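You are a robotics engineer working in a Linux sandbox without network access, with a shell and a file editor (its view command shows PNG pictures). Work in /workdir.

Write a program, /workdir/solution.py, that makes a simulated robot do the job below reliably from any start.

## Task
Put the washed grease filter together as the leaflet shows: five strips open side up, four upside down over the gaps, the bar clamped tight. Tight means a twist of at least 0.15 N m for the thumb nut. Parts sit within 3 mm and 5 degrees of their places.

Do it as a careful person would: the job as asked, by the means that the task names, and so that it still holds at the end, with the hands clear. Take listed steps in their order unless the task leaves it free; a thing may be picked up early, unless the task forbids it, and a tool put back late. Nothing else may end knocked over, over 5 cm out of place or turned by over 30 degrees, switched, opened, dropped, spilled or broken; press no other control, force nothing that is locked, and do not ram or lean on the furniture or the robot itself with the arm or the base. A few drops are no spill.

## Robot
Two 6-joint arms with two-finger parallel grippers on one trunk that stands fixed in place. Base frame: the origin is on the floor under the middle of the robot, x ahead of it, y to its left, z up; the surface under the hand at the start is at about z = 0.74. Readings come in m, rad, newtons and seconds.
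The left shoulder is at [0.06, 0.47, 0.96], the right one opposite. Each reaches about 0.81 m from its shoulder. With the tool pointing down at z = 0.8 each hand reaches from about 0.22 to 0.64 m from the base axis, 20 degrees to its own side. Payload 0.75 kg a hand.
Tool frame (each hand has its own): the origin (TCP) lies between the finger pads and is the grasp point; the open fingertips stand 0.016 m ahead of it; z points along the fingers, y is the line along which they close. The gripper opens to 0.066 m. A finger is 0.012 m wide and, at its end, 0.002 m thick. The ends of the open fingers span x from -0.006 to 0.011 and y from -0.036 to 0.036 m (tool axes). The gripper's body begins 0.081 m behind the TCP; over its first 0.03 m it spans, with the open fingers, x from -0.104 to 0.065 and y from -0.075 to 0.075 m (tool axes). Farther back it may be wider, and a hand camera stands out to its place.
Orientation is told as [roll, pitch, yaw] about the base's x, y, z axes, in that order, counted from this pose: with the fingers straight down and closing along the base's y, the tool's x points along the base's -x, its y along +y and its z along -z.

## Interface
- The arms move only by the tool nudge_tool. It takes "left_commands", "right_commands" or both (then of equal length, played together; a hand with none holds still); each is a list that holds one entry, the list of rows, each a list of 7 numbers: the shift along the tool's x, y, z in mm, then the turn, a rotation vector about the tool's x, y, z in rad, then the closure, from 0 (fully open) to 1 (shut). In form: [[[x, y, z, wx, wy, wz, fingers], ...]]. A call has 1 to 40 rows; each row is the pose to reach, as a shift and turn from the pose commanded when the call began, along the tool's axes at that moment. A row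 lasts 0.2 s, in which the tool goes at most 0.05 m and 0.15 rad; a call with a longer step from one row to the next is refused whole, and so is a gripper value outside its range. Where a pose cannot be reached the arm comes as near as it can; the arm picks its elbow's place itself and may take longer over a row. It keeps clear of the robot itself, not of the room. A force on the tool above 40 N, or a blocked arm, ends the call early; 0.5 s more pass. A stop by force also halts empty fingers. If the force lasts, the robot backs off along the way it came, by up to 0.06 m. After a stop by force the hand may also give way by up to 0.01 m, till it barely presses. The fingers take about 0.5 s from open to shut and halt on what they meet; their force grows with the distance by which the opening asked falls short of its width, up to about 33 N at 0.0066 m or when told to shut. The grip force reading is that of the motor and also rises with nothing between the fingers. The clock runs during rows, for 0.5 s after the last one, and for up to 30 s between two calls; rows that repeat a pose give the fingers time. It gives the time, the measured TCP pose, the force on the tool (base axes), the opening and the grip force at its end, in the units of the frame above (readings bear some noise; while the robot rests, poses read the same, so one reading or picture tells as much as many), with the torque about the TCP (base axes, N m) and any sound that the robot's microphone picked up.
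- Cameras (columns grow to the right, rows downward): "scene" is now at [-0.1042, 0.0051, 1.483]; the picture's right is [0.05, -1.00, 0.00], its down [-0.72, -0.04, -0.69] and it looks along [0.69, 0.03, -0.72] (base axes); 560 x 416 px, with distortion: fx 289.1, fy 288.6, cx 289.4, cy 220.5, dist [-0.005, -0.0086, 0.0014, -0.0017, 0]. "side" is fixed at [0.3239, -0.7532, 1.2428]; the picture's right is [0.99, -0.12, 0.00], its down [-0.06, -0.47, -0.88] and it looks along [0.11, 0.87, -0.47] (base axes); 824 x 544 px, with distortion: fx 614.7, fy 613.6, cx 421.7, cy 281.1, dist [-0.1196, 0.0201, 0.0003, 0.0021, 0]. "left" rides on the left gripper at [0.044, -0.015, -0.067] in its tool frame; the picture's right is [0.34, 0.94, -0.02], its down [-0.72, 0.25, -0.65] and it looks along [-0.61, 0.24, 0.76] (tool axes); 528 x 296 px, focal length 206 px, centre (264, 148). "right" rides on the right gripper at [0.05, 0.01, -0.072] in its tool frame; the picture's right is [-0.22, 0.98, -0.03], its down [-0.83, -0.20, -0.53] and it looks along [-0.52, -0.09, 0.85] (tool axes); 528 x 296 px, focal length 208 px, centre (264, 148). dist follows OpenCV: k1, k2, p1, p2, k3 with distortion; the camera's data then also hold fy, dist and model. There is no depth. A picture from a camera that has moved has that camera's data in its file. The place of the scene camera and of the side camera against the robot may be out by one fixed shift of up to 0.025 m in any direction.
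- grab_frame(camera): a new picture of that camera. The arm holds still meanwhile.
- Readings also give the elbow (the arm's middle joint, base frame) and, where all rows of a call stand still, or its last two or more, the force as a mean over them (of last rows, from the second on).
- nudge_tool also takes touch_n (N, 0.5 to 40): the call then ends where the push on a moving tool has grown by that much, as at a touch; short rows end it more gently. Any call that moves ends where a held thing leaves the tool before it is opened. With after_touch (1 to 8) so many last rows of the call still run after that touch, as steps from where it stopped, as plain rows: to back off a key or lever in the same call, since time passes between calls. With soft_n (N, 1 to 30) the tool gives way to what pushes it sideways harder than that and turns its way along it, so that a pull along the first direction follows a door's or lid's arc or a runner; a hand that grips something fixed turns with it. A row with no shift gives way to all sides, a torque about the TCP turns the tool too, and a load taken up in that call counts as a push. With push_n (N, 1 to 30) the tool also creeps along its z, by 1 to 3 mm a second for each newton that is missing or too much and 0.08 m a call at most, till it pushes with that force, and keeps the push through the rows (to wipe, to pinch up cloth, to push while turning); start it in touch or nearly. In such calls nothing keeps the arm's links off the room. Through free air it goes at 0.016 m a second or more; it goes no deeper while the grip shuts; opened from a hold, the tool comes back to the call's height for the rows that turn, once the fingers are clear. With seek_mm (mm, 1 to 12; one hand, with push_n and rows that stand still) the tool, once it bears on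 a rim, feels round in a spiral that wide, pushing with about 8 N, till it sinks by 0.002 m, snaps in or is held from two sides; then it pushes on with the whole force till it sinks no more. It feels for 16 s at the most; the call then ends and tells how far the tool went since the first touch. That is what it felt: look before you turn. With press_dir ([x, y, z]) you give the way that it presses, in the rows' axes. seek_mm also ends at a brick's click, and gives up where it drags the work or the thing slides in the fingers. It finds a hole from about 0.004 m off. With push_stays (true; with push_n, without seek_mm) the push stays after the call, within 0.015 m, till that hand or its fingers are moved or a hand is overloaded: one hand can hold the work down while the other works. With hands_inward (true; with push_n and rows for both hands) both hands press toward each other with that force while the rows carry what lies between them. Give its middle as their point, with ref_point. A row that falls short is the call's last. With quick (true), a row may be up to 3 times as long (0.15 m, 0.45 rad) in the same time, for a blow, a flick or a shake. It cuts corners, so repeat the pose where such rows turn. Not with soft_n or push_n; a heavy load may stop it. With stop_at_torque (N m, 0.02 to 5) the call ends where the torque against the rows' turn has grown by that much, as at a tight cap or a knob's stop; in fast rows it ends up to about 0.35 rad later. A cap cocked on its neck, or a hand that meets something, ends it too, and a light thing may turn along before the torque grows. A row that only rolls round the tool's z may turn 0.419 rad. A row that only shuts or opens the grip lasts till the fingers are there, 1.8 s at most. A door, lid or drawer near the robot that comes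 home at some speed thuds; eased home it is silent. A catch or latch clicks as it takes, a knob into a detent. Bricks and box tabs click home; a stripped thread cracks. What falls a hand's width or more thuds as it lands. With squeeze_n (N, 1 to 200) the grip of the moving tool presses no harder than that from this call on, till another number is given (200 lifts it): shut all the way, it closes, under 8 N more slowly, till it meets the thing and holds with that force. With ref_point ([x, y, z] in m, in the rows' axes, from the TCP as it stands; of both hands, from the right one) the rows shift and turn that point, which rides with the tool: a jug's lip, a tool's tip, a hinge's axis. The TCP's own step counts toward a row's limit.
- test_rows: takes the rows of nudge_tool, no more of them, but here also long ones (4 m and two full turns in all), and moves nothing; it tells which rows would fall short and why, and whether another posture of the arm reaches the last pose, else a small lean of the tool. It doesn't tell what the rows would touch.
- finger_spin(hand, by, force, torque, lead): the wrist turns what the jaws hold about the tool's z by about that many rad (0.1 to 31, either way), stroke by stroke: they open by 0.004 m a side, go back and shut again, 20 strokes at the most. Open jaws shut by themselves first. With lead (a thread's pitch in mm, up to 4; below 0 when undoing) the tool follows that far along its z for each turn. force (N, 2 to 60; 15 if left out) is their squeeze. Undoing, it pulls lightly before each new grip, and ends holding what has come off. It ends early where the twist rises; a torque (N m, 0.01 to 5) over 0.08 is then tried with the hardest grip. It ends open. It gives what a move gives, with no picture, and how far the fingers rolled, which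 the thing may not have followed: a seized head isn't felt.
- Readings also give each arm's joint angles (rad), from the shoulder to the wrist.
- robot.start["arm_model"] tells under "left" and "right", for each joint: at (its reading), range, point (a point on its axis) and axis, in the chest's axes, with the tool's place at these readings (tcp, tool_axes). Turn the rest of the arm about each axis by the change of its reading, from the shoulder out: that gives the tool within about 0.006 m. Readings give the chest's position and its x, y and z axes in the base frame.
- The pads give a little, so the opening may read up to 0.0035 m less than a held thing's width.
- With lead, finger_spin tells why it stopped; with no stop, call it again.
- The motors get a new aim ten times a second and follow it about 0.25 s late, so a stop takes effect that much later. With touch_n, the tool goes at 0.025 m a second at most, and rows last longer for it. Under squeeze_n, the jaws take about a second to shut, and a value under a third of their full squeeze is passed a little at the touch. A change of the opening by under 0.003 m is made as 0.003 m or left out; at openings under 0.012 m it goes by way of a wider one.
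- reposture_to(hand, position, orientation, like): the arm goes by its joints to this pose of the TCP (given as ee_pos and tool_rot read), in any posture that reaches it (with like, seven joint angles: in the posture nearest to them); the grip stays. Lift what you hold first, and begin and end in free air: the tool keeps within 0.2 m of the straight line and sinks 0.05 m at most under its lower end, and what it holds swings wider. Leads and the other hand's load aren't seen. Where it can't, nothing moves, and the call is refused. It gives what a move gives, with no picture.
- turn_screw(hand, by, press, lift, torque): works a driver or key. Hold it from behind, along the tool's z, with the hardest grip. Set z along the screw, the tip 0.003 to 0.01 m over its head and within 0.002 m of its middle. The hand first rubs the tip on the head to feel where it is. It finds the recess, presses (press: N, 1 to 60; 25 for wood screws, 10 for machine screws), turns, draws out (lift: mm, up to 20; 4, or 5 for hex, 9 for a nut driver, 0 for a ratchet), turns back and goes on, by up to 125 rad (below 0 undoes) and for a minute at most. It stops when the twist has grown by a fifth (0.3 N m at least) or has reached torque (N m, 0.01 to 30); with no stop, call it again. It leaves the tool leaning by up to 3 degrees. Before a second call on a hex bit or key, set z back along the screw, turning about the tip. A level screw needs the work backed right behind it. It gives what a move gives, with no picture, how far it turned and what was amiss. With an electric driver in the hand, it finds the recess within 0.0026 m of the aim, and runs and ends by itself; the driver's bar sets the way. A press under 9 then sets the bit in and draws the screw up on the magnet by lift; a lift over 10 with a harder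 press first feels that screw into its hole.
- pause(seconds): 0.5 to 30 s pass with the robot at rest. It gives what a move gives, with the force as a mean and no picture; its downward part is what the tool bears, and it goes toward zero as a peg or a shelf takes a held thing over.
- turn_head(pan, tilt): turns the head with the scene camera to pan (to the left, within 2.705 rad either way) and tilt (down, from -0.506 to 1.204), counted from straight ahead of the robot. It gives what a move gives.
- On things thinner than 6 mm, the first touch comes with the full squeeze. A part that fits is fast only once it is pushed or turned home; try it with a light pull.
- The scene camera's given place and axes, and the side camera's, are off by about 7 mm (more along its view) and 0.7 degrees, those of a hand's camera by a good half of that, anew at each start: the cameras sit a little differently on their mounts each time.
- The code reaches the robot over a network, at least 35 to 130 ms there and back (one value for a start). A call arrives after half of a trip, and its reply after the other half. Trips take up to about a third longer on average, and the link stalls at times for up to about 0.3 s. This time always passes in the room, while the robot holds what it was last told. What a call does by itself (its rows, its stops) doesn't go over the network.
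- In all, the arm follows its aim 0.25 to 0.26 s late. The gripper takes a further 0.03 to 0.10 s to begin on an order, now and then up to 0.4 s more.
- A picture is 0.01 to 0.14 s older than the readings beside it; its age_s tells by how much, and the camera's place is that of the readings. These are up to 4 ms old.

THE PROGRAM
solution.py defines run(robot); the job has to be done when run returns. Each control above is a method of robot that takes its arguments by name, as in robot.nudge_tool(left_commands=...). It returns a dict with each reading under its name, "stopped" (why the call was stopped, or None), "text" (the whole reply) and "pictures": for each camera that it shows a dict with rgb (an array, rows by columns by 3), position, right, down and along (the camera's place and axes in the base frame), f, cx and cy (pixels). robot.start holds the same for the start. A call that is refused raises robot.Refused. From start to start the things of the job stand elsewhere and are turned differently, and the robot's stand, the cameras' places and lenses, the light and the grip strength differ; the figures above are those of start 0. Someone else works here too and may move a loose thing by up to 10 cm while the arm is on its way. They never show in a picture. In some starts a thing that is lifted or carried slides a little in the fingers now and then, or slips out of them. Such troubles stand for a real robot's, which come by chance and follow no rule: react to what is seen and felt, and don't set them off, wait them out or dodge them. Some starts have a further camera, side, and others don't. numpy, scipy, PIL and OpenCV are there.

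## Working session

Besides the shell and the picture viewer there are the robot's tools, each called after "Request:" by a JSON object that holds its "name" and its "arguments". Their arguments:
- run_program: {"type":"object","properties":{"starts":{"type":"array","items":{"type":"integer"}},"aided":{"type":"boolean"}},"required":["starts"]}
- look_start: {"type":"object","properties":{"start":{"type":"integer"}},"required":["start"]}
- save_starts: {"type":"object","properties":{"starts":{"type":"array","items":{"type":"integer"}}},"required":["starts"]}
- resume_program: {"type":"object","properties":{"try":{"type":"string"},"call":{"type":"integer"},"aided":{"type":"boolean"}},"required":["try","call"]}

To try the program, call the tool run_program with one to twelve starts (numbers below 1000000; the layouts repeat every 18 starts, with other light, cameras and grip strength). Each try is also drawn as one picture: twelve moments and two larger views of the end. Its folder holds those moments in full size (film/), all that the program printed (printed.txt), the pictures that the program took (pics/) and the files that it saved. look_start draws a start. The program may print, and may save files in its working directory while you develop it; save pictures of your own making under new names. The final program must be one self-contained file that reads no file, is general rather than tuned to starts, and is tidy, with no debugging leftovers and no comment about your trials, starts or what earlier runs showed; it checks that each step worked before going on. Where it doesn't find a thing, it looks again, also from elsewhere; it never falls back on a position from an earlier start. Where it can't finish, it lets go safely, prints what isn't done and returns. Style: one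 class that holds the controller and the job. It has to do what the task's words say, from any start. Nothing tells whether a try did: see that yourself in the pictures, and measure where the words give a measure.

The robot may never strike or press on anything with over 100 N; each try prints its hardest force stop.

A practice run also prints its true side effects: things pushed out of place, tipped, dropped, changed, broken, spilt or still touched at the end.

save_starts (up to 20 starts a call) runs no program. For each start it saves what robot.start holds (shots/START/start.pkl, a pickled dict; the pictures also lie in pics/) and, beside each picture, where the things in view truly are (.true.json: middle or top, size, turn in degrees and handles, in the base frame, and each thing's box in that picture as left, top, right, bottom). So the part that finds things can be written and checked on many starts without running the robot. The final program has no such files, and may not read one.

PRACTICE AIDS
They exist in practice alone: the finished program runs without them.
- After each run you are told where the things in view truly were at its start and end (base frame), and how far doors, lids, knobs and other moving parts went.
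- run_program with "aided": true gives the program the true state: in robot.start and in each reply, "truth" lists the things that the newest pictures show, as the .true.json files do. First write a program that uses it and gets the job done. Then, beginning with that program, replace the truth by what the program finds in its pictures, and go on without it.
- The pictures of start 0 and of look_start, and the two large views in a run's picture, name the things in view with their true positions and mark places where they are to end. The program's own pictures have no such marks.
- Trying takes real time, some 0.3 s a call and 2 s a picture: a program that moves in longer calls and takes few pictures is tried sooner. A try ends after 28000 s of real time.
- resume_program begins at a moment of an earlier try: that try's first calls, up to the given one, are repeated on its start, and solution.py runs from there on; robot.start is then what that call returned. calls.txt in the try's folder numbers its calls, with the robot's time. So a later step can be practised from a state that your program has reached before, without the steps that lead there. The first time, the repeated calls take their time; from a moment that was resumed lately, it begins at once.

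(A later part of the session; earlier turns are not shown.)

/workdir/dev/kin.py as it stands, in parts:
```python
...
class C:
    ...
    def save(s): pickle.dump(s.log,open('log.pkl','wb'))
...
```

Request:
{"name": "run_program", "arguments": {"starts": [124,125,126,127,128,129,130,131,132,133,134,135], "aided": false}}

```text
start 124: the program ran to its end; ended at 1690 s after 1148 calls; force stops 0; side effects: none; picture: runs/042_start124/film.png
truly, at the start (base frame, m): filter frame middle [0.495, 0.033, 0.777], turned -82.0 degrees; baffle strip middle [0.458, 0.2, 0.763], turned 104.0 degrees; baffle strip middle [0.451, 0.251, 0.763], turned 98.0 degrees; baffle strip middle [0.418, 0.317, 0.763], turned 106.0 degrees; baffle strip middle [0.303, 0.346, 0.763], turned -78.0 degrees; baffle strip middle [0.472, 0.458, 0.757], turned 106.0 degrees; baffle strip middle [0.516, -0.132, 0.763], turned -94.0 degrees; baffle strip middle [0.513, -0.193, 0.763], turned -85.0 degrees; baffle strip middle [0.522, -0.247, 0.763], turned -81.0 degrees; baffle strip middle [0.528, -0.321, 0.763], turned -77.0 degrees; clamp bar middle [0.349, 0.024, 0.768], turned 99.0 degrees; thumb nut middle [0.359, 0.444, 0.752], turned 68.0 degrees; thumb nut middle [0.358, -0.302, 0.763], turned -89.0 degrees; filter parts board middle [0.453, 0.027, 0.749], turned -82.0 degrees
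truly, at the end (base frame, m): filter frame middle [0.48, -0.053, 0.777], turned -80.0 degrees; baffle strip middle [0.473, -0.007, 0.766], turned 100.0 degrees; baffle strip middle [0.481, -0.053, 0.766], turned 100.0 degrees; baffle strip middle [0.464, 0.038, 0.766], turned 100.0 degrees; baffle strip middle [0.489, -0.098, 0.766], turned -80.0 degrees; baffle strip middle [0.496, -0.144, 0.766], turned -80.0 degrees; baffle strip middle [0.476, -0.03, 0.774], turned -80.0 degrees; baffle strip middle [0.492, -0.121, 0.774], turned -80.0 degrees; baffle strip middle [0.484, -0.076, 0.774], turned -79.0 degrees; baffle strip middle [0.468, 0.016, 0.774], turned 100.0 degrees; clamp bar middle [0.48, -0.053, 0.795], turned 99.0 degrees; thumb nut middle [0.459, 0.067, 0.795], turned 126.0 degrees; thumb nut middle [0.501, -0.173, 0.795], turned 14.0 degrees
The filter is put together and both nuts are tight.

start 125: the program ran to its end; ended at 2237 s after 1464 calls; force stops 0; side effects: none; picture: runs/042_start125/film.png
truly, at the start (base frame, m): filter frame middle [0.516, 0.057, 0.765], turned -105.0 degrees; baffle strip middle [0.529, 0.238, 0.751], turned 81.0 degrees; baffle strip middle [0.54, 0.296, 0.751], turned 86.0 degrees; baffle strip middle [0.537, 0.347, 0.751], turned 81.0 degrees; baffle strip middle [0.52, 0.419, 0.751], turned 92.0 degrees; baffle strip middle [0.606, 0.477, 0.751], turned 17.0 degrees; baffle strip middle [0.513, -0.101, 0.751], turned -101.0 degrees; baffle strip middle [0.519, -0.159, 0.751], turned -98.0 degrees; baffle strip middle [0.482, -0.249, 0.751], turned -89.0 degrees; baffle strip middle [0.498, -0.31, 0.751], turned -100.0 degrees; clamp bar middle [0.4, 0.069, 0.756], turned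 77.0 degrees; thumb nut middle [0.387, 0.442, 0.751], turned 5.0 degrees; thumb nut middle [0.341, 0.03, 0.751], turned -15.0 degrees; filter parts board middle [0.486, 0.069, 0.738], turned -93.0 degrees
truly, at the end (base frame, m): filter frame middle [0.518, 0.036, 0.765], turned -107.0 degrees; baffle strip middle [0.532, 0.079, 0.754], turned 73.0 degrees; baffle strip middle [0.519, 0.036, 0.754], turned 73.0 degrees; baffle strip middle [0.506, -0.007, 0.754], turned 73.0 degrees; baffle strip middle [0.545, 0.122, 0.754], turned 73.0 degrees; baffle strip middle [0.492, -0.05, 0.754], turned -107.0 degrees; baffle strip middle [0.511, 0.014, 0.761], turned 73.0 degrees; baffle strip middle [0.498, -0.028, 0.761], turned -107.0 degrees; baffle strip middle [0.526, 0.058, 0.761], turned 73.0 degrees; baffle strip middle [0.54, 0.102, 0.761], turned 73.0 degrees; clamp bar middle [0.519, 0.036, 0.782], turned 73.0 degrees; thumb nut middle [0.554, 0.149, 0.782], turned -50.0 degrees; thumb nut middle [0.483, -0.077, 0.782], turned -61.0 degrees
Setback: the upper strip won't go into its place
Setback: the bar isn't seen in the hand
Setback: the left hand's fingers didn't get down round the part
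The filter is put together and both nuts are tight.

start 126: the program ran to its end; ended at 1877 s after 1231 calls; force stops 0; side effects: none; picture: runs/042_start126/film.png
truly, at the start (base frame, m): filter frame middle [0.458, 0.046, 0.774], turned -82.0 degrees; baffle strip middle [0.463, 0.223, 0.76], turned -84.0 degrees; baffle strip middle [0.455, 0.276, 0.76], turned 96.0 degrees; baffle strip middle [0.466, 0.328, 0.76], turned 89.0 degrees; baffle strip middle [0.549, 0.415, 0.76], turned -161.0 degrees; baffle strip middle [0.473, 0.478, 0.757], turned -27.0 degrees; baffle strip middle [0.452, -0.143, 0.76], turned 91.0 degrees; baffle strip middle [0.451, -0.199, 0.76], turned 93.0 degrees; baffle strip middle [0.453, -0.247, 0.76], turned 91.0 degrees; baffle strip middle [0.463, -0.304, 0.76], turned 100.0 degrees; clamp bar middle [0.34, 0.198, 0.764], turned 80.0 degrees; thumb nut middle [0.305, 0.308, 0.76], turned 159.0 degrees; thumb nut middle [0.289, -0.217, 0.76], turned 142.0 degrees; filter parts board middle [0.43, 0.05, 0.746], turned -91.0 degrees; leaflet middle [0.741, 0.104, 0.873], turned -82.0 degrees
truly, at the end (base frame, m): filter frame middle [0.432, -0.056, 0.774], turned -81.0 degrees; baffle strip middle [0.425, -0.011, 0.762], turned -81.0 degrees; baffle strip middle [0.432, -0.056, 0.762], turned -81.0 degrees; baffle strip middle [0.44, -0.1, 0.762], turned 99.0 degrees; baffle strip middle [0.418, 0.033, 0.762], turned 99.0 degrees; baffle strip middle [0.445, -0.145, 0.762], turned 99.0 degrees; baffle strip middle [0.443, -0.122, 0.77], turned 99.0 degrees; baffle strip middle [0.436, -0.078, 0.77], turned 100.0 degrees; baffle strip middle [0.429, -0.033, 0.77], turned 99.0 degrees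; baffle strip middle [0.422, 0.012, 0.77], turned 99.0 degrees; clamp bar middle [0.432, -0.057, 0.791], turned 99.0 degrees; thumb nut middle [0.413, 0.061, 0.791], turned 114.0 degrees; thumb nut middle [0.45, -0.173, 0.791], turned 85.0 degrees
Setback: the left arm stopped short: stopped in row 7 (left hand): the held thing left the tool; the commanded pose is now the measured one
Setback: the upper strip isn't where it was
The filter is put together and both nuts are tight.

start 127: the program ran to its end; ended at 1693 s after 1147 calls; force stops 0; side effects: none; picture: runs/042_start127/film.png
truly, at the start (base frame, m): filter frame middle [0.503, -0.008, 0.765], turned -103.0 degrees; baffle strip middle [0.528, 0.161, 0.75], turned 77.0 degrees; baffle strip middle [0.539, 0.21, 0.75], turned 77.0 degrees; baffle strip middle [0.528, 0.266, 0.75], turned 75.0 degrees; baffle strip middle [0.57, 0.305, 0.75], turned 74.0 degrees; baffle strip middle [0.475, 0.374, 0.75], turned 87.0 degrees; baffle strip middle [0.45, -0.174, 0.75], turned 77.0 degrees; baffle strip middle [0.437, -0.229, 0.75], turned -110.0 degrees; baffle strip middle [0.424, -0.285, 0.75], turned 77.0 degrees; baffle strip middle [0.385, -0.338, 0.75], turned 90.0 degrees; clamp bar middle [0.352, 0.026, 0.755], turned -107.0 degrees; thumb nut middle [0.382, 0.299, 0.75], turned -150.0 degrees; thumb nut middle [0.405, -0.403, 0.741], turned 11.0 degrees; filter parts board middle [0.462, 0.002, 0.736], turned -103.0 degrees; leaflet middle [0.736, -0.055, 0.863], turned -104.0 degrees
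truly, at the end (base frame, m): filter frame middle [0.417, -0.065, 0.765], turned -99.0 degrees; baffle strip middle [0.418, -0.064, 0.753], turned 81.0 degrees; baffle strip middle [0.425, -0.017, 0.753], turned 81.0 degrees; baffle strip middle [0.432, 0.03, 0.753], turned 81.0 degrees; baffle strip middle [0.41, -0.111, 0.753], turned 81.0 degrees; baffle strip middle [0.403, -0.159, 0.753], turned 81.0 degrees; baffle strip middle [0.421, -0.041, 0.761], turned 81.0 degrees; baffle strip middle [0.428, 0.008, 0.761], turned 81.0 degrees; baffle strip middle [0.405, -0.136, 0.761], turned 81.0 degrees; baffle strip middle [0.413, -0.087, 0.761], turned 80.0 degrees; clamp bar middle [0.418, -0.065, 0.783], turned -99.0 degrees; thumb nut middle [0.436, 0.06, 0.783], turned 8.0 degrees; thumb nut middle [0.397, -0.189, 0.783], turned -83.0 degrees
The filter is put together and both nuts are tight.

start 128: the program ran to its end; ended at 1917 s after 1300 calls; force stops 0; side effects: none; picture: runs/042_start128/film.png
truly, at the start (base frame, m): filter frame middle [0.475, 0.09, 0.769], turned -86.0 degrees; baffle strip middle [0.439, 0.268, 0.754], turned -90.0 degrees; baffle strip middle [0.298, 0.388, 0.754], turned 159.0 degrees; baffle strip middle [0.432, 0.354, 0.754], turned -80.0 degrees; baffle strip middle [0.44, 0.413, 0.754], turned 93.0 degrees; baffle strip middle [0.468, 0.488, 0.754], turned -72.0 degrees; baffle strip middle [0.479, -0.077, 0.754], turned -83.0 degrees; baffle strip middle [0.488, -0.142, 0.754], turned -86.0 degrees; baffle strip middle [0.487, -0.202, 0.754], turned -80.0 degrees; baffle strip middle [0.495, -0.261, 0.754], turned -84.0 degrees; clamp bar middle [0.349, 0.023, 0.759], turned -82.0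 degrees; thumb nut middle [0.569, 0.279, 0.754], turned -172.0 degrees; thumb nut middle [0.379, -0.191, 0.754], turned 55.0 degrees; filter parts board middle [0.43, 0.087, 0.74], turned -87.0 degrees; leaflet middle [0.741, 0.161, 0.867], turned -78.0 degrees
truly, at the end (base frame, m): filter frame middle [0.49, -0.003, 0.769], turned -85.0 degrees; baffle strip middle [0.487, 0.046, 0.757], turned -85.0 degrees; baffle strip middle [0.481, 0.095, 0.757], turned 95.0 degrees; baffle strip middle [0.491, -0.004, 0.757], turned -85.0 degrees; baffle strip middle [0.496, -0.053, 0.757], turned 95.0 degrees; baffle strip middle [0.499, -0.102, 0.757], turned 95.0 degrees; baffle strip middle [0.484, 0.071, 0.765], turned -85.0 degrees; baffle strip middle [0.497, -0.079, 0.765], turned -84.0 degrees; baffle strip middle [0.493, -0.029, 0.765], turned -84.0 degrees; baffle strip middle [0.489, 0.022, 0.765], turned -85.0 degrees; clamp bar middle [0.49, -0.004, 0.788], turned -85.0 degrees; thumb nut middle [0.478, 0.127, 0.788], turned -52.0 degrees; thumb nut middle [0.502, -0.133, 0.788], turned -159.0 degrees
Setback: the left hand's fingers didn't get down round the part
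The filter is put together and both nuts are tight.

start 129: the program ran to its end; ended at 2030 s after 1264 calls; force stops 0; side effects: none; picture: runs/042_start129/film.png
truly, at the start (base frame, m): filter frame middle [0.527, 0.021, 0.772], turned -98.0 degrees; baffle strip middle [0.546, 0.199, 0.758], turned 86.0 degrees; baffle strip middle [0.558, 0.246, 0.758], turned 83.0 degrees; baffle strip middle [0.417, 0.282, 0.758], turned -9.0 degrees; baffle strip middle [0.584, 0.341, 0.758], turned 135.0 degrees; baffle strip middle [0.519, 0.453, 0.754], turned 29.0 degrees; baffle strip middle [0.506, -0.133, 0.758], turned -100.0 degrees; baffle strip middle [0.49, -0.192, 0.758], turned -105.0 degrees; baffle strip middle [0.517, -0.252, 0.758], turned -97.0 degrees; baffle strip middle [0.468, -0.301, 0.758], turned -111.0 degrees; clamp bar middle [0.399, 0.029, 0.763], turned 84.0 degrees; thumb nut middle [0.365, 0.129, 0.758], turned 39.0 degrees; thumb nut middle [0.442, -0.37, 0.749], turned 139.0 degrees; filter parts board middle [0.504, 0.031, 0.744], turned -97.0 degrees
truly, at the end (base frame, m): filter frame middle [0.468, 0.032, 0.772], turned -94.0 degrees; baffle strip middle [0.471, 0.076, 0.761], turned 86.0 degrees; baffle strip middle [0.468, 0.032, 0.761], turned 86.0 degrees; baffle strip middle [0.474, 0.12, 0.761], turned -94.0 degrees; baffle strip middle [0.465, -0.012, 0.761], turned 86.0 degrees; baffle strip middle [0.462, -0.056, 0.761], turned -94.0 degrees; baffle strip middle [0.472, 0.096, 0.768], turned -93.0 degrees; baffle strip middle [0.466, 0.008, 0.768], turned -94.0 degrees; baffle strip middle [0.462, -0.036, 0.768], turned -94.0 degrees; baffle strip middle [0.469, 0.052, 0.768],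 turned -94.0 degrees; clamp bar middle [0.467, 0.031, 0.788], turned -94.0 degrees; thumb nut middle [0.476, 0.148, 0.788], turned 8.0 degrees; thumb nut middle [0.459, -0.084, 0.788], turned 167.0 degrees
Setback: the lower strip isn't where it was
The filter is put together and both nuts are tight.

start 130: the program ran to its end; ended at 2234 s after 1446 calls; force stops 0; side effects: none; picture: runs/042_start130/film.png
truly, at the start (base frame, m): filter frame middle [0.451, 0.121, 0.781], turned -85.0 degrees; baffle strip middle [0.42, 0.296, 0.766], turned 99.0 degrees; baffle strip middle [0.399, 0.371, 0.766], turned 102.0 degrees; baffle strip middle [0.385, 0.425, 0.766], turned 93.0 degrees; baffle strip middle [0.232, 0.486, 0.766], turned -169.0 degrees; baffle strip middle [0.366, 0.501, 0.766], turned 106.0 degrees; baffle strip middle [0.472, -0.056, 0.766], turned 97.0 degrees; baffle strip middle [0.461, -0.123, 0.766], turned 95.0 degrees; baffle strip middle [0.481, -0.173, 0.766], turned 98.0 degrees; baffle strip middle [0.494, -0.241, 0.766], turned 109.0 degrees; clamp bar middle [0.313, 0.126, 0.771], turned 88.0 degrees; thumb nut middle [0.422, 0.56, 0.754], turned 107.0 degrees; thumb nut middle [0.307, -0.176, 0.766], turned -25.0 degrees; filter parts board middle [0.408, 0.122, 0.752], turned -82.0 degrees
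truly, at the end (base frame, m): filter frame middle [0.446, -0.045, 0.781], turned -86.0 degrees; baffle strip middle [0.443, 0.003, 0.769], turned 94.0 degrees; baffle strip middle [0.446, -0.045, 0.769], turned 94.0 degrees; baffle strip middle [0.45, -0.093, 0.769], turned 94.0 degrees; baffle strip middle [0.452, -0.141, 0.769], turned -86.0 degrees; baffle strip middle [0.44, 0.051, 0.769], turned 94.0 degrees; baffle strip middle [0.441, 0.027, 0.777], turned 94.0 degrees; baffle strip middle [0.45, -0.117, 0.777], turned 94.0 degrees; baffle strip middle [0.447, -0.067, 0.777], turned 94.0 degrees; baffle strip middle [0.445, -0.02, 0.777], turned 94.0 degrees; clamp bar middle [0.445, -0.045, 0.799], turned 94.0 degrees; thumb nut middle [0.437, 0.082, 0.799], turned -105.0 degrees; thumb nut middle [0.454, -0.171, 0.799], turned 158.0 degrees
Setback: the upper strip isn't where it was
Setback: the left hand's fingers didn't get down round the part
The filter is put together and both nuts are tight.

start 131: the program ran to its end; ended at 1752 s after 1153 calls; force stops 0; side effects: none; picture: runs/042_start131/film.png
truly, at the start (base frame, m): filter frame middle [0.498, -0.045, 0.764], turned -95.0 degrees; baffle strip middle [0.505, 0.132, 0.75], turned 87.0 degrees; baffle strip middle [0.52, 0.185, 0.75], turned 82.0 degrees; baffle strip middle [0.525, 0.237, 0.75], turned 81.0 degrees; baffle strip middle [0.501, 0.304, 0.75], turned -91.0 degrees; baffle strip middle [0.493, 0.357, 0.75], turned -88.0 degrees; baffle strip middle [0.468, -0.206, 0.75], turned -101.0 degrees; baffle strip middle [0.501, -0.283, 0.75], turned -94.0 degrees; baffle strip middle [0.494, -0.346, 0.75], turned -102.0 degrees; baffle strip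 middle [0.458, -0.396, 0.75], turned -110.0 degrees; clamp bar middle [0.352, -0.033, 0.755], turned 100.0 degrees; thumb nut middle [0.391, 0.304, 0.75], turned 60.0 degrees; thumb nut middle [0.326, -0.395, 0.75], turned 109.0 degrees; filter parts board middle [0.466, -0.044, 0.736], turned -93.0 degrees
truly, at the end (base frame, m): filter frame middle [0.409, -0.064, 0.764], turned -96.0 degrees; baffle strip middle [0.413, -0.018, 0.753], turned 85.0 degrees; baffle strip middle [0.417, 0.028, 0.753], turned 84.0 degrees; baffle strip middle [0.409, -0.064, 0.753], turned 85.0 degrees; baffle strip middle [0.404, -0.11, 0.753], turned -96.0 degrees; baffle strip middle [0.4, -0.156, 0.753], turned 84.0 degrees; baffle strip middle [0.401, -0.132, 0.761], turned -95.0 degrees; baffle strip middle [0.407, -0.085, 0.761], turned -96.0 degrees; baffle strip middle [0.411, -0.04, 0.761], turned -95.0 degrees; baffle strip middle [0.415, 0.005, 0.761], turned -97.0 degrees; clamp bar middle [0.408, -0.063, 0.782], turned 85.0 degrees; thumb nut middle [0.421, 0.057, 0.782], turned -164.0 degrees; thumb nut middle [0.396, -0.185, 0.782], turned -66.0 degrees
The filter is put together and both nuts are tight.

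start 132: the program ran to its end; ended at 2037 s after 1394 calls; force stops 0; side effects: none; picture: runs/042_start132/film.png
truly, at the start (base frame, m): filter frame middle [0.517, 0.057, 0.764], turned -100.0 degrees; baffle strip middle [0.533, 0.243, 0.75], turned 79.0 degrees; baffle strip middle [0.407, 0.41, 0.75], turned -25.0 degrees; baffle strip middle [0.531, 0.337, 0.75], turned 84.0 degrees; baffle strip middle [0.538, 0.385, 0.75], turned 82.0 degrees; baffle strip middle [0.638, 0.489, 0.746], turned -20.0 degrees; baffle strip middle [0.466, -0.124, 0.75], turned -96.0 degrees; baffle strip middle [0.436, -0.171, 0.75], turned -94.0 degrees; baffle strip middle [0.447, -0.236, 0.75], turned -104.0 degrees; baffle strip middle [0.407, -0.281, 0.75], turned -103.0 degrees; clamp bar middle [0.335, 0.066, 0.755], turned -96.0 degrees; thumb nut middle [0.57, 0.29, 0.75], turned -103.0 degrees; thumb nut middle [0.281, -0.24, 0.75], turned 40.0 degrees; filter parts board middle [0.462, 0.066, 0.736], turned -101.0 degrees
truly, at the end (base frame, m): filter frame middle [0.423, -0.067, 0.764], turned -102.0 degrees; baffle strip middle [0.432, -0.021, 0.753], turned 78.0 degrees; baffle strip middle [0.443, 0.024, 0.753], turned -102.0 degrees; baffle strip middle [0.424, -0.066, 0.753], turned 78.0 degrees; baffle strip middle [0.414, -0.112, 0.753], turned 78.0 degrees; baffle strip middle [0.404, -0.157, 0.753], turned -102.0 degrees; baffle strip middle [0.438, 0.002, 0.761], turned -103.0 degrees; baffle strip middle [0.408, -0.133, 0.761], turned -102.0 degrees; baffle strip middle [0.418, -0.089, 0.761], turned -101.0 degrees; baffle strip middle [0.429, -0.043, 0.761], turned -102.0 degrees; clamp bar middle [0.424,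 -0.066, 0.782], turned -102.0 degrees; thumb nut middle [0.449, 0.053, 0.782], turned -109.0 degrees; thumb nut middle [0.397, -0.186, 0.782], turned 38.0 degrees
Setback: the lower strip isn't seen in the hand
The filter is put together and both nuts are tight.

start 133: the program ran to its end; ended at 1736 s after 1167 calls; force stops 0; side effects: none; picture: runs/042_start133/film.png
truly, at the start (base frame, m): filter frame middle [0.443, 0.138, 0.776], turned -79.0 degrees; baffle strip middle [0.39, 0.294, 0.762], turned -78.0 degrees; baffle strip middle [0.389, 0.357, 0.762], turned 109.0 degrees; baffle strip middle [0.401, 0.408, 0.762], turned 107.0 degrees; baffle strip middle [0.283, 0.528, 0.75], turned -80.0 degrees; baffle strip middle [0.341, 0.486, 0.762], turned 114.0 degrees; baffle strip middle [0.442, -0.054, 0.762], turned -86.0 degrees; baffle strip middle [0.454, -0.1, 0.762], turned 95.0 degrees; baffle strip middle [0.457, -0.157, 0.762], turned 97.0 degrees; baffle strip middle [0.487, -0.211, 0.762], turned -79.0 degrees; clamp bar middle [0.299, 0.099, 0.767], turned 93.0 degrees; thumb nut middle [0.26, 0.279, 0.762], turned -124.0 degrees; thumb nut middle [0.306, -0.117, 0.762], turned -113.0 degrees; filter parts board middle [0.391, 0.118, 0.748], turned -80.0 degrees; leaflet middle [0.693, 0.264, 0.875], turned -70.0 degrees
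truly, at the end (base frame, m): filter frame middle [0.434, 0.017, 0.776], turned -77.0 degrees; baffle strip middle [0.445, -0.028, 0.765], turned -77.0 degrees; baffle strip middle [0.424, 0.062, 0.765], turned 103.0 degrees; baffle strip middle [0.435, 0.018, 0.765], turned 103.0 degrees; baffle strip middle [0.454, -0.073, 0.765], turned -77.0 degrees; baffle strip middle [0.414, 0.107, 0.765], turned 103.0 degrees; baffle strip middle [0.42, 0.084, 0.773], turned 102.0 degrees; baffle strip middle [0.439, -0.004, 0.773], turned 103.0 degrees; baffle strip middle [0.45, -0.05, 0.773], turned 103.0 degrees; baffle strip middle [0.429, 0.041, 0.773], turned -76.0 degrees; clamp bar middle [0.435, 0.017, 0.794], turned 103.0 degrees; thumb nut middle [0.407, 0.136, 0.794], turned 157.0 degrees; thumb nut middle [0.461, -0.101, 0.794], turned 169.0 degrees
Setback: the upper strip isn't where it was
The filter is put together and both nuts are tight.

start 134: the program ran to its end; ended at 1813 s after 1205 calls; force stops 0; side effects: none; picture: runs/042_start134/film.png
truly, at the start (base frame, m): filter frame middle [0.463, 0.013, 0.778], turned -84.0 degrees; baffle strip middle [0.444, 0.187, 0.764], turned 89.0 degrees; baffle strip middle [0.445, 0.241, 0.764], turned 96.0 degrees; baffle strip middle [0.446, 0.298, 0.764], turned 105.0 degrees; baffle strip middle [0.415, 0.355, 0.764], turned 96.0 degrees; baffle strip middle [0.392, 0.449, 0.76], turned 58.0 degrees; baffle strip middle [0.481, -0.16, 0.764], turned 101.0 degrees; baffle strip middle [0.48, -0.212, 0.764], turned 101.0 degrees; baffle strip middle [0.518, -0.257, 0.764], turned 94.0 degrees; baffle strip middle [0.517, -0.316, 0.764], turned 97.0 degrees; clamp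 bar middle [0.319, -0.009, 0.769], turned -86.0 degrees; thumb nut middle [0.283, 0.27, 0.764], turned -48.0 degrees; thumb nut middle [0.49, -0.409, 0.753], turned -174.0 degrees; filter parts board middle [0.442, 0.016, 0.751], turned -84.0 degrees; leaflet middle [0.757, -0.018, 0.878], turned -88.0 degrees
truly, at the end (base frame, m): filter frame middle [0.435, -0.056, 0.778], turned -85.0 degrees; baffle strip middle [0.431, -0.012, 0.767], turned 95.0 degrees; baffle strip middle [0.436, -0.056, 0.767], turned 95.0 degrees; baffle strip middle [0.427, 0.032, 0.767], turned 96.0 degrees; baffle strip middle [0.438, -0.1, 0.767], turned 95.0 degrees; baffle strip middle [0.443, -0.144, 0.767], turned -85.0 degrees; baffle strip middle [0.433, -0.033, 0.775], turned 95.0 degrees; baffle strip middle [0.442, -0.122, 0.775], turned 95.0 degrees; baffle strip middle [0.437, -0.077, 0.775], turned 95.0 degrees; baffle strip middle [0.428, 0.012, 0.775], turned 95.0 degrees; clamp bar middle [0.435, -0.055, 0.795], turned -85.0 degrees; thumb nut middle [0.424, 0.06, 0.795], turned 119.0 degrees; thumb nut middle [0.446, -0.171, 0.795], turned 42.0 degrees
The filter is put together and both nuts are tight.

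start 135: the program ran to its end; ended at 1869 s after 1286 calls; force stops 0; side effects: none; picture: runs/042_start135/film.png
truly, at the start (base frame, m): filter frame middle [0.498, 0.064, 0.78], turned -112.0 degrees; baffle strip middle [0.515, 0.239, 0.765], turned 79.0 degrees; baffle strip middle [0.543, 0.285, 0.765], turned 76.0 degrees; baffle strip middle [0.555, 0.334, 0.765], turned 80.0 degrees; baffle strip middle [0.572, 0.379, 0.765], turned 78.0 degrees; baffle strip middle [0.539, 0.439, 0.765], turned -107.0 degrees; baffle strip middle [0.424, -0.095, 0.765], turned -105.0 degrees; baffle strip middle [0.425, -0.152, 0.765], turned -112.0 degrees; baffle strip middle [0.423, -0.22, 0.765], turned -103.0 degrees; baffle strip middle [0.418, -0.276, 0.765], turned -102.0 degrees; clamp bar middle [0.363, 0.112, 0.77], turned 71.0 degrees; thumb nut middle [0.454, 0.383, 0.765], turned -177.0 degrees; thumb nut middle [0.305, -0.095, 0.765], turned -100.0 degrees; filter parts board middle [0.464, 0.077, 0.752], turned -104.0 degrees
truly, at the end (base frame, m): filter frame middle [0.446, -0.03, 0.78], turned -116.0 degrees; baffle strip middle [0.465, 0.01, 0.768], turned 64.0 degrees; baffle strip middle [0.446, -0.031, 0.768], turned 64.0 degrees; baffle strip middle [0.425, -0.071, 0.768], turned 64.0 degrees; baffle strip middle [0.486, 0.052, 0.768], turned 64.0 degrees; baffle strip middle [0.406, -0.113, 0.768], turned -115.0 degrees; baffle strip middle [0.475, 0.03, 0.776], turned 65.0 degrees; baffle strip middle [0.436, -0.051, 0.776], turned -115.0 degrees; baffle strip middle [0.416, -0.091, 0.776], turned -116.0 degrees; baffle strip middle [0.455, -0.01, 0.776], turned -115.0 degrees; clamp bar middle [0.446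, -0.03, 0.797], turned 65.0 degrees; thumb nut middle [0.498, 0.078, 0.797], turned -172.0 degrees; thumb nut middle [0.394, -0.139, 0.797], turned -69.0 degrees
Setback: the lower strip isn't where it was
The filter is put together and both nuts are tight.
```

```bash
cd /workdir && cat > /tmp/chk2.py <<'E'
import numpy as np
D={124:"480 -53 777 -80;473 -7 766 100;481 -53 766 100;464 38 766 100;489 -98 766 -80;496 -144 766 -80;476 -30 774 -80;492 -121 774 -80;484 -76 774 -79;468 16 774 100;480 -53 795 99;459 67 795 0;501 -173 795 0",
125:"518 36 765 -107;532 79 754 73;519 36 754 73;506 -7 754 73;545 122 754 73;492 -50 754 -107;511 14 761 73;498 -28 761 -107;526 58 761 73;540 102 761 73;519 36 782 73;554 149 782 0;483 -77 782 0",
126:"432 -56 774 -81;425 -11 762 -81;432 -56 762 -81;440 -100 762 99;418 33 762 99;445 -145 762 99;443 -122 770 99;436 -78 770 100;429 -33 770 99;422 12 770 99;432 -57 791 99;413 61 791 0;450 -173 791 0",
127:"417 -65 765 -99;418 -64 753 81;425 -17 753 81;432 30 753 81;410 -111 753 81;403 -159 753 81;421 -41 761 81;428 8 761 81;405 -136 761 81;413 -87 761 80;418 -65 783 -99;436 60 783 0;397 -189 783 0",
128:"490 -3 769 -85;487 46 757 -85;481 95 757 95;491 -4 757 -85;496 -53 757 95;499 -102 757 95;484 71 765 -85;497 -79 765 -84;493 -29 765 -84;489 22 765 -85;490 -4 788 -85;478 127 788 0;502 -133 788 0",
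129:"468 32 772 -94;471 76 761 86;468 32 761 86;474 120 761 -94;465 -12 761 86;462 -56 761 -94;472 96 768 -93;466 8 768 -94;462 -36 768 -94;469 52 768 -94;467 31 788 -94;476 148 788 0;459 -84 788 0",
130:"446 -45 781 -86;443 3 769 94;446 -45 769 94;450 -93 769 94;452 -141 769 -86;440 51 769 94;441 27 777 94;450 -117 777 94;447 -67 777 94;445 -20 777 94;445 -45 799 94;437 82 799 0;454 -171 799 0",
131:"409 -64 764 -96;413 -18 753 85;417 28 753 84;409 -64 753 85;404 -110 753 -96;400 -156 753 84;401 -132 761 -95;407 -85 761 -96;411 -40 761 -95;415 5 761 -97;408 -63 782 85;421 57 782 0;396 -185 782 0",
132:"423 -67 764 -102;432 -21 753 78;443 24 753 -102;424 -66 753 78;414 -112 753 78;404 -157 753 -102;438 2 761 -103;408 -133 761 -102;418 -89 761 -101;429 -43 761 -102;424 -66 782 -102;449 53 782 0;397 -186 782 0",
133:"434 17 776 -77;445 -28 765 -77;424 62 765 103;435 18 765 103;454 -73 765 -77;414 107 765 103;420 84 773 102;439 -4 773 103;450 -50 773 103;429 41 773 -76;435 17 794 103;407 136 794 0;461 -101 794 0",
134:"435 -56 778 -85;431 -12 767 95;436 -56 767 95;427 32 767 96;438 -100 767 95;443 -144 767 -85;433 -33 775 95;442 -122 775 95;437 -77 775 95;428 12 775 95;435 -55 795 -85;424 60 795 0;446 -171 795 0",
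135:"446 -30 780 -116;465 10 768 64;446 -31 768 64;425 -71 768 64;486 52 768 64;406 -113 768 -115;475 30 776 65;436 -51 776 -115;416 -91 776 -116;455 -10 776 -115;446 -30 797 65;498 78 797 0;394 -139 797 0"}
E
sed -n '/^for k,s/,$p' /tmp/chk.py >> /tmp/chk2.py; python3 /tmp/chk2.py; for d in runs/042_start*; do echo $d $(grep -ci "thud\|crack" $d/calls.txt); done; ls runs/042_start125; tail -30 runs/042_start125/calls.txt | cut -c1-220
```

```text
124 slots True worst mm: lower 1.2 upper 0.6 bar 0.0 deg 1.0 z/size [-12.  -3.  19.  19.  19.]
125 slots True worst mm: lower 1.5 upper 2.3 bar 1.0 deg 0.0 z/size [-12.  -4.  19.  19.  19.]
126 slots True worst mm: lower 1.1 upper 1.4 bar 1.0 deg 1.0 z/size [-13.  -4.  19.  19.  19.]
127 slots True worst mm: lower 1.4 upper 2.0 bar 1.0 deg 1.0 z/size [-13.  -4.  19.  19.  19.]
128 slots True worst mm: lower 1.6 upper 1.9 bar 1.0 deg 1.0 z/size [-12.  -4.  19.  19.  19.]
129 slots True worst mm: lower 0.5 upper 2.3 bar 1.4 deg 1.0 z/size [-12.  -5.  18.  18.  18.]
130 slots True worst mm: lower 0.8 upper 2.1 bar 1.0 deg 0.0 z/size [-12.  -4.  19.  19.  19.]
131 slots True worst mm: lower 1.5 upper 2.0 bar 1.4 deg 1.0 z/size [-12.  -3.  19.  19.  19.]
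132 slots True worst mm: lower 1.4 upper 2.2 bar 1.4 deg 1.0 z/size [-12.  -3.  19.  19.  19.]
133 slots True worst mm: lower 1.4 upper 1.5 bar 1.0 deg 1.0 z/size [-12.  -3.  19.  19.  19.]
134 slots True worst mm: lower 1.2 upper 2.2 bar 1.0 deg 1.0 z/size [-12.  -3.  19.  19.  19.]
135 slots True worst mm: lower 1.5 upper 2.0 bar 0.0 deg 1.0 z/size [-13.  -4.  19.  19.  19.]
runs/042_start124 0
runs/042_start125 0
runs/042_start126 0
runs/042_start127 0
runs/042_start128 0
runs/042_start129 0
runs/042_start130 0
runs/042_start131 0
runs/042_start132 0
runs/042_start133 0
runs/042_start134 0
runs/042_start135 0
calls.txt
film
film.png
pics
printed.txt
solution.py
1435 2198.4 s nudge_tool
1436 2199.3 s nudge_tool
1437 2200.3 s nudge_tool
1438 2201.3 s nudge_tool
1439 2202.3 s nudge_tool
1440 2203.3 s nudge_tool
1441 2204.2 s nudge_tool
1442 2205.2 s nudge_tool
1443 2206.2 s nudge_tool
1444 2207.2 s nudge_tool
1445 2208.1 s nudge_tool
1446 2209.2 s nudge_tool
1447 2210.2 s nudge_tool
1448 2212.2 s nudge_tool
1449 2214.2 s nudge_tool
1450 2216.3 s nudge_tool
1451 2216.4 s grab_frame
1452 2218.9 s nudge_tool
1453 2219.0 s grab_frame
1454 2219.1 s grab_frame
1455 2220.4 s nudge_tool
1456 2222.4 s nudge_tool
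1457 2223.2 s reposture_to
1458 2224.2 s nudge_tool
1459 2225.2 s nudge_tool
1460 2226.0 s reposture_to
1461 2227.0 s nudge_tool
1462 2228.0 s nudge_tool
1463 2232.6 s nudge_tool
1464 2237.0 s nudge_tool
```

View /workdir/runs/042_start125/film.png

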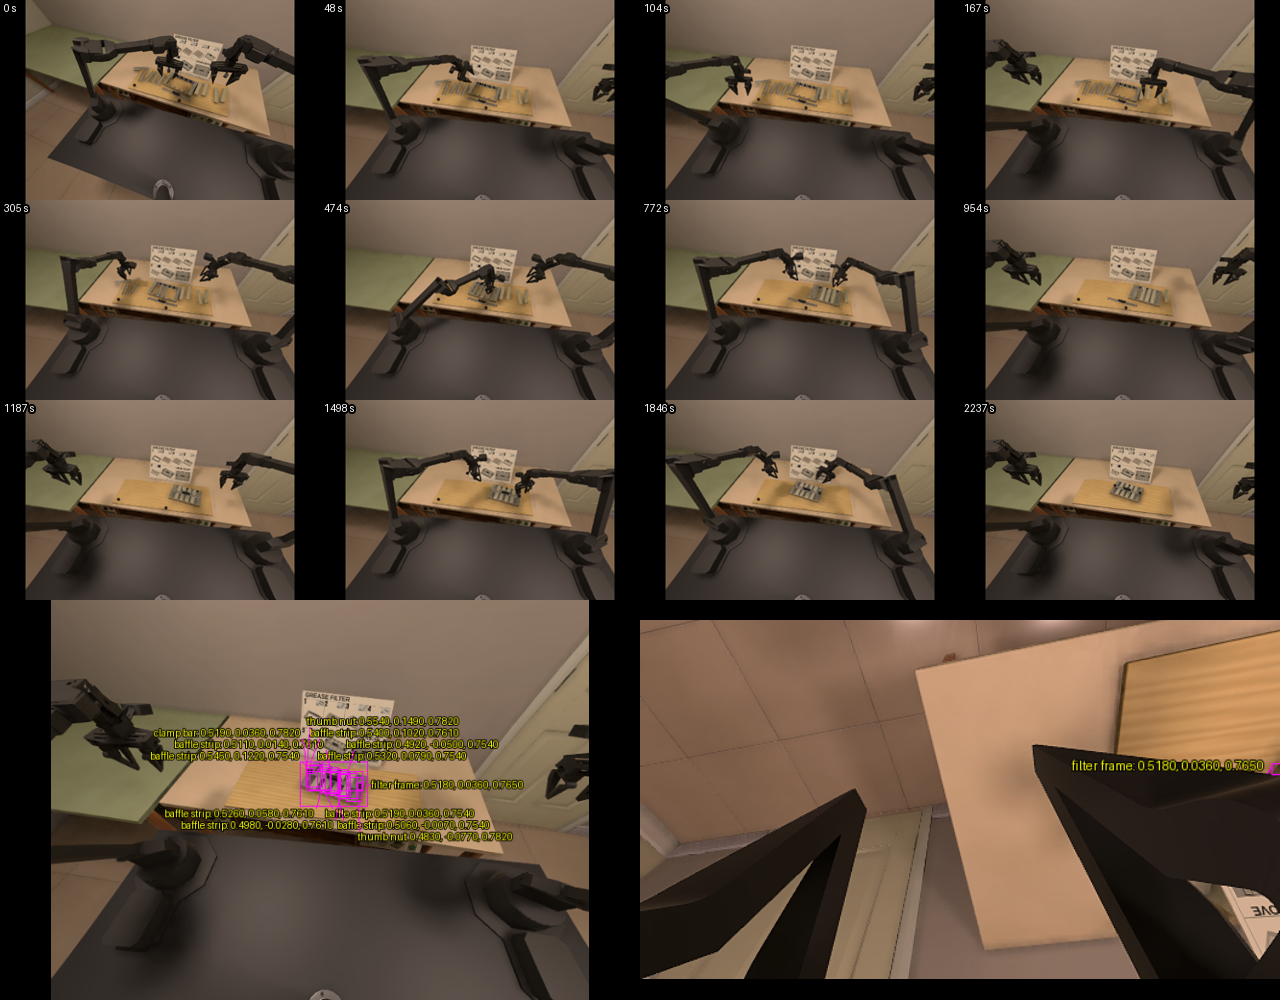

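View /workdir/runs/042_start130/film.png

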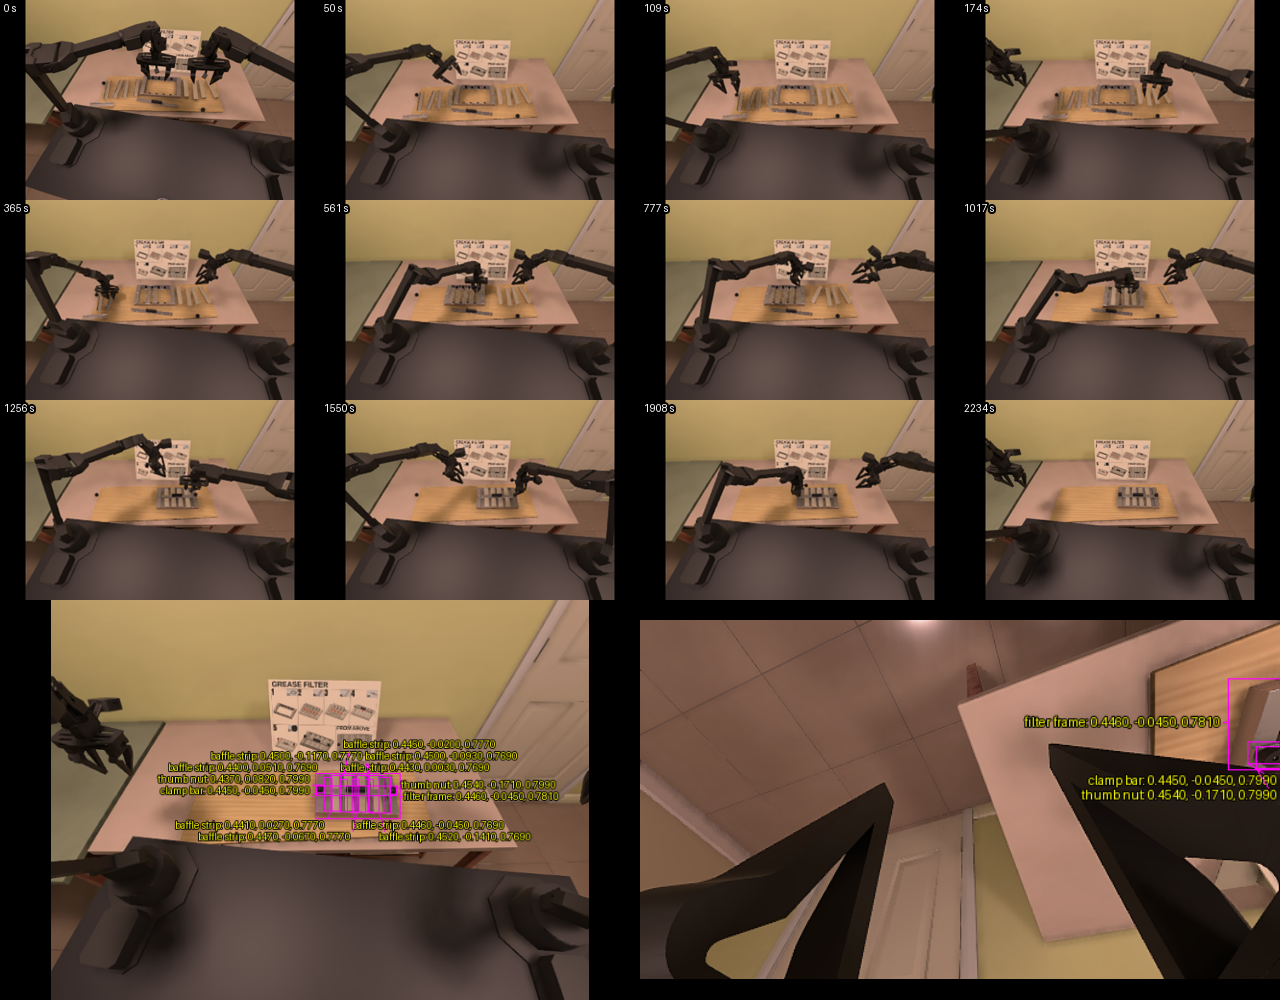

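```bash
cd /workdir && cat src/h_nuts.py | grep -v '#D$'
```

```text
    # ------------------------------------------------------------ the nuts

    def twist_after(self, hand, angle):
        """Turns the fingertips on clockwise. Gives the torque against that, friction included."""
        self.send(hand, [self.arms[hand].command @ shift(*TIP) @ turn(z=angle) @ shift(*-TIP)] * 2)
        return self.reading[f"{hand}_wrist_torque"][2]

    def wind_back(self, hand, seat):
        """The pose of a nut on its stud, turned so that the wrist has a whole stroke ahead."""
        arm = self.arms[hand]
        sunk = min(seat.turned / (2 * np.pi) * NUT.lead, FRAME.thread - FRAME.tight)
        pose = shift(z=-self.size * sunk) @ self.seat_pose(seat)
        angles = backward(arm.chain, pose @ seat.part.kind.grasps[0].pose, self.angles(hand))
        return pose @ turn(z=2.75 - HANDS[hand] * (angles - arm.offsets)[5])

    def stroke(self, hand, seat, idle):
        """Grips a nut and turns it till it resists or the wrist is spent. Gives the twist reached.
        It bears down on the nut, which keeps the frame from turning along."""
        nut, grasp, twist = seat.part, seat.part.kind.grasps[0], 0.0
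        nut.pose = self.wind_back(hand, seat)
        self.grip_on_frame(hand, nut, grasp, 0.003)
        self.arms[hand].part = None
        for angle in np.arange(1, 21) * NUT.step:
            self.follow(hand, [shift(z=-NUT.press) @ nut.pose @ turn(z=-angle) @ grasp.pose])
            seat.turned += NUT.step
            idle.append(self.reading[f"{hand}_wrist_torque"][2])
            if idle[-1] - np.median(idle) > TWIST.felt:
                twist = self.pull_tight(hand, np.median(idle))
                if twist > TWIST.felt:
                    break
        self.let_go(hand)
        return twist

    def pull_tight(self, hand, friction):
        """Turns on in small steps, and gives the greatest mean twist of three readings in a row."""
        twists, best = [self.twist_after(hand, 0.025) - friction for _ in range(2)], 0.0
        for _ in range(10):
            twists.append(self.twist_after(hand, 0.025) - friction)
            best = max(best, np.mean(twists[-3:]))
            if not TWIST.felt < best < TWIST.aim:
                break
        return best

    def screw_on(self, seat):
        """Runs a nut down its stud stroke by stroke, and tightens it."""
        nut, place = seat.part, self.seat_pose(seat)
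        hand = nearest_hand(place)
        self.watch(OTHER[hand], self.frame.pose[:3, 3], place)
        self.travel(hand, shift(z=0.04) @ self.wind_back(hand, seat) @ nut.kind.grasps[0].pose)
        idle, twists = [self.twist_after(hand, NUT.step) for _ in range(12)], []
        for _ in range(18):
            twists.append(self.stroke(hand, seat, idle))
            pulls = sum(twist > TWIST.felt for twist in twists)
            if max(twists) >= (TWIST.aim if pulls < 3 else TWIST.enough) or pulls == 8:
                break
        views = self.look_over(hand, place[:3, 3])
        self.track_frame(views, 0.006)
        guess = nut.pose, spread(0.0005, 0.003, 0.01, 0.001)
        proof, nut.pose = best_fit(views, nut.shape, [guess], self.things(nut), 0)
        height = nut.pose[2, 3] - self.level - self.size * FRAME.tight
        if proof < 0.45 or height > 0.003:
            seat.turned = 0.0
            raise Setback("a nut hasn't run down its stud")
        seat.twist = max(twists, default=0.0)
        if seat.twist < TWIST.enough:
            raise Setback("a nut hasn't come tight")

    # ------------------------------------------------------------ the job

    def slack_nuts(self):
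        return [seat for seat in self.seats
                if seat.name == "nut" and seat.part and seat.twist < TWIST.enough]

    def assemble(self):
        for _ in range(45):
            if slack := self.slack_nuts():
                self.screw_on(slack[0])
            elif self.stages():
                self.make(self.plan_next())
            else:
                return
        raise Setback("the parts don't stay in their places")

    def free_hands(self):
        """Lays down what is still held where there is room for it, and opens both hands."""
        for hand, arm in self.arms.items():
            if arm.part is self.frame or (arm.part and self.gap(hand) < 0.5 * arm.grasp.width):
                arm.part = None
            if not arm.part:
                self.set_gap(hand, self.gap(hand) + 0.007, may_stop=True)
            self.withdraw(hand)
        for hand, arm in self.arms.items():
            if arm.part:
                self.park(OTHER[hand])
                self.lay_down(hand, arm.refuge)
            self.set_gap(hand, OPEN)

    def attempt(self, *steps):
        try:
            for step in steps:
                step()
        except (Setback, self.robot.Refused) as setback:
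            print(f"Setback: {setback}")
            return False
        return True

    def run(self):
        for _ in range(MAX_SETBACKS):
            preparing = () if self.seats else (self.get_ready,)
            if self.attempt(self.free_hands, *preparing, self.take_stock, self.assemble):
                break
        for _ in range(3):
            if self.attempt(self.free_hands, self.park_both):
                break
        undone = [f"one {seat.name} isn't in its place" for seat in self.seats if not seat.part]
        undone += ["one nut isn't tight"] * len(self.slack_nuts())
        if undone or not self.seats:
            print("Not done:", "; ".join(undone) or "nothing is put together")
        else:
            print("The filter is put together and both nuts are tight.")
```

```bash
cd /workdir && python3 - <<'E'
import glob
from PIL import Image, ImageDraw
M=Image.new('RGB',(528*3,296*4))
for i,s in enumerate(range(124,136)):
    fs=sorted([f for f in glob.glob(f'runs/042_start{s}/pics/*.png') if 'left' in f or 'right' in f], key=lambda f:int(f.split('/')[-1].split('_')[0]))
    print(s,len(fs),[f.split('/')[-1] for f in fs[-3:]])
    im=Image.open(fs[-2]).convert('RGB'); ImageDraw.Draw(im).text((4,4),str(s),fill='yellow')
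    M.paste(im,(528*(i%3),296*(i//3)))
M.save('/tmp/ends.png')
E
grep -n -B22 -A6 "isn't seen in the hand" solution.py; cmp solution.py runs/042_start125/solution.py && echo "solution is the one that ran"
```

```text
124 221 ['1194_left.png', '1196_left.png', '1197_right.png']
125 335 ['1518_left.png', '1520_left.png', '1521_right.png']
126 265 ['1278_left.png', '1280_left.png', '1281_right.png']
127 220 ['1193_left.png', '1195_left.png', '1196_right.png']
128 257 ['1348_left.png', '1350_left.png', '1351_right.png']
129 275 ['1312_right.png', '1314_right.png', '1315_left.png']
130 314 ['1497_left.png', '1499_left.png', '1500_right.png']
131 214 ['1203_left.png', '1205_left.png', '1206_right.png']
132 262 ['1441_left.png', '1443_left.png', '1444_right.png']
133 235 ['1212_left.png', '1215_left.png', '1216_right.png']
134 236 ['1254_right.png', '1256_right.png', '1257_left.png']
135 250 ['1333_left.png', '1335_left.png', '1336_right.png']
1849-        if norm(middle(part) - aim) < slack:
1850-            self.move_frame_to(pose)
1851-        self.grip(hand, part, grasp)
1852-
1853-    def let_go(self, hand):
1854-        arm = self.arms[hand]
1855-        arm.part = None
1856-        self.set_gap(hand, arm.grasp.opening - 0.001)
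1857-        self.follow(hand, line(self.tool(hand), backed_off(self.tool(hand), 0.035), 0.005))
1858-        arm.closure = 0.0
1859-
1860-    def check_hold(self, hand, views):
1861-        """Sees how the part lies in the hand, also if it has slid there."""
1862-        arm, part, tool = self.arms[hand], self.arms[hand].part, self.tool(hand)
1863-        for view in views:
1864-            view.pose = tool @ inverse(view.tools[hand]) @ view.pose
1865-        slack = np.diag([0.0012, 0.0007, 0.0015, 0.004 + 0.8 * arm.grasp.width, 0.05, 0.01])
1866-        root = adjoint(inverse(arm.hold) @ shift(*TIP)) @ slack
1867-        guesses = [(tool @ arm.hold, root * factors)
1868-                   for factors in (1, (5, 1, 3, 3, 3, 1), (13, 1, 2, 1, 1, 1))]
1869-        proof, part.pose = best_fit(views, part.shape, guesses, self.things(part), 0.04)
1870-        if proof < 0.42:
1871:            raise Setback(f"the {part.kind.name} isn't seen in the hand")
1872-        arm.hold = inverse(tool) @ part.pose
1873-
1874-    def size_up(self, hand, seat, within):
1875-        """Comes down to just over a seat and sees how the frame and the held part truly lie. The
1876-        other hand looks while the part is high, so that its ends stand out from the frame."""
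1877-        arm, other, place = self.arms[hand], OTHER[hand], self.seat_pose(seat)[:3, 3]
solution is the one that ran
```

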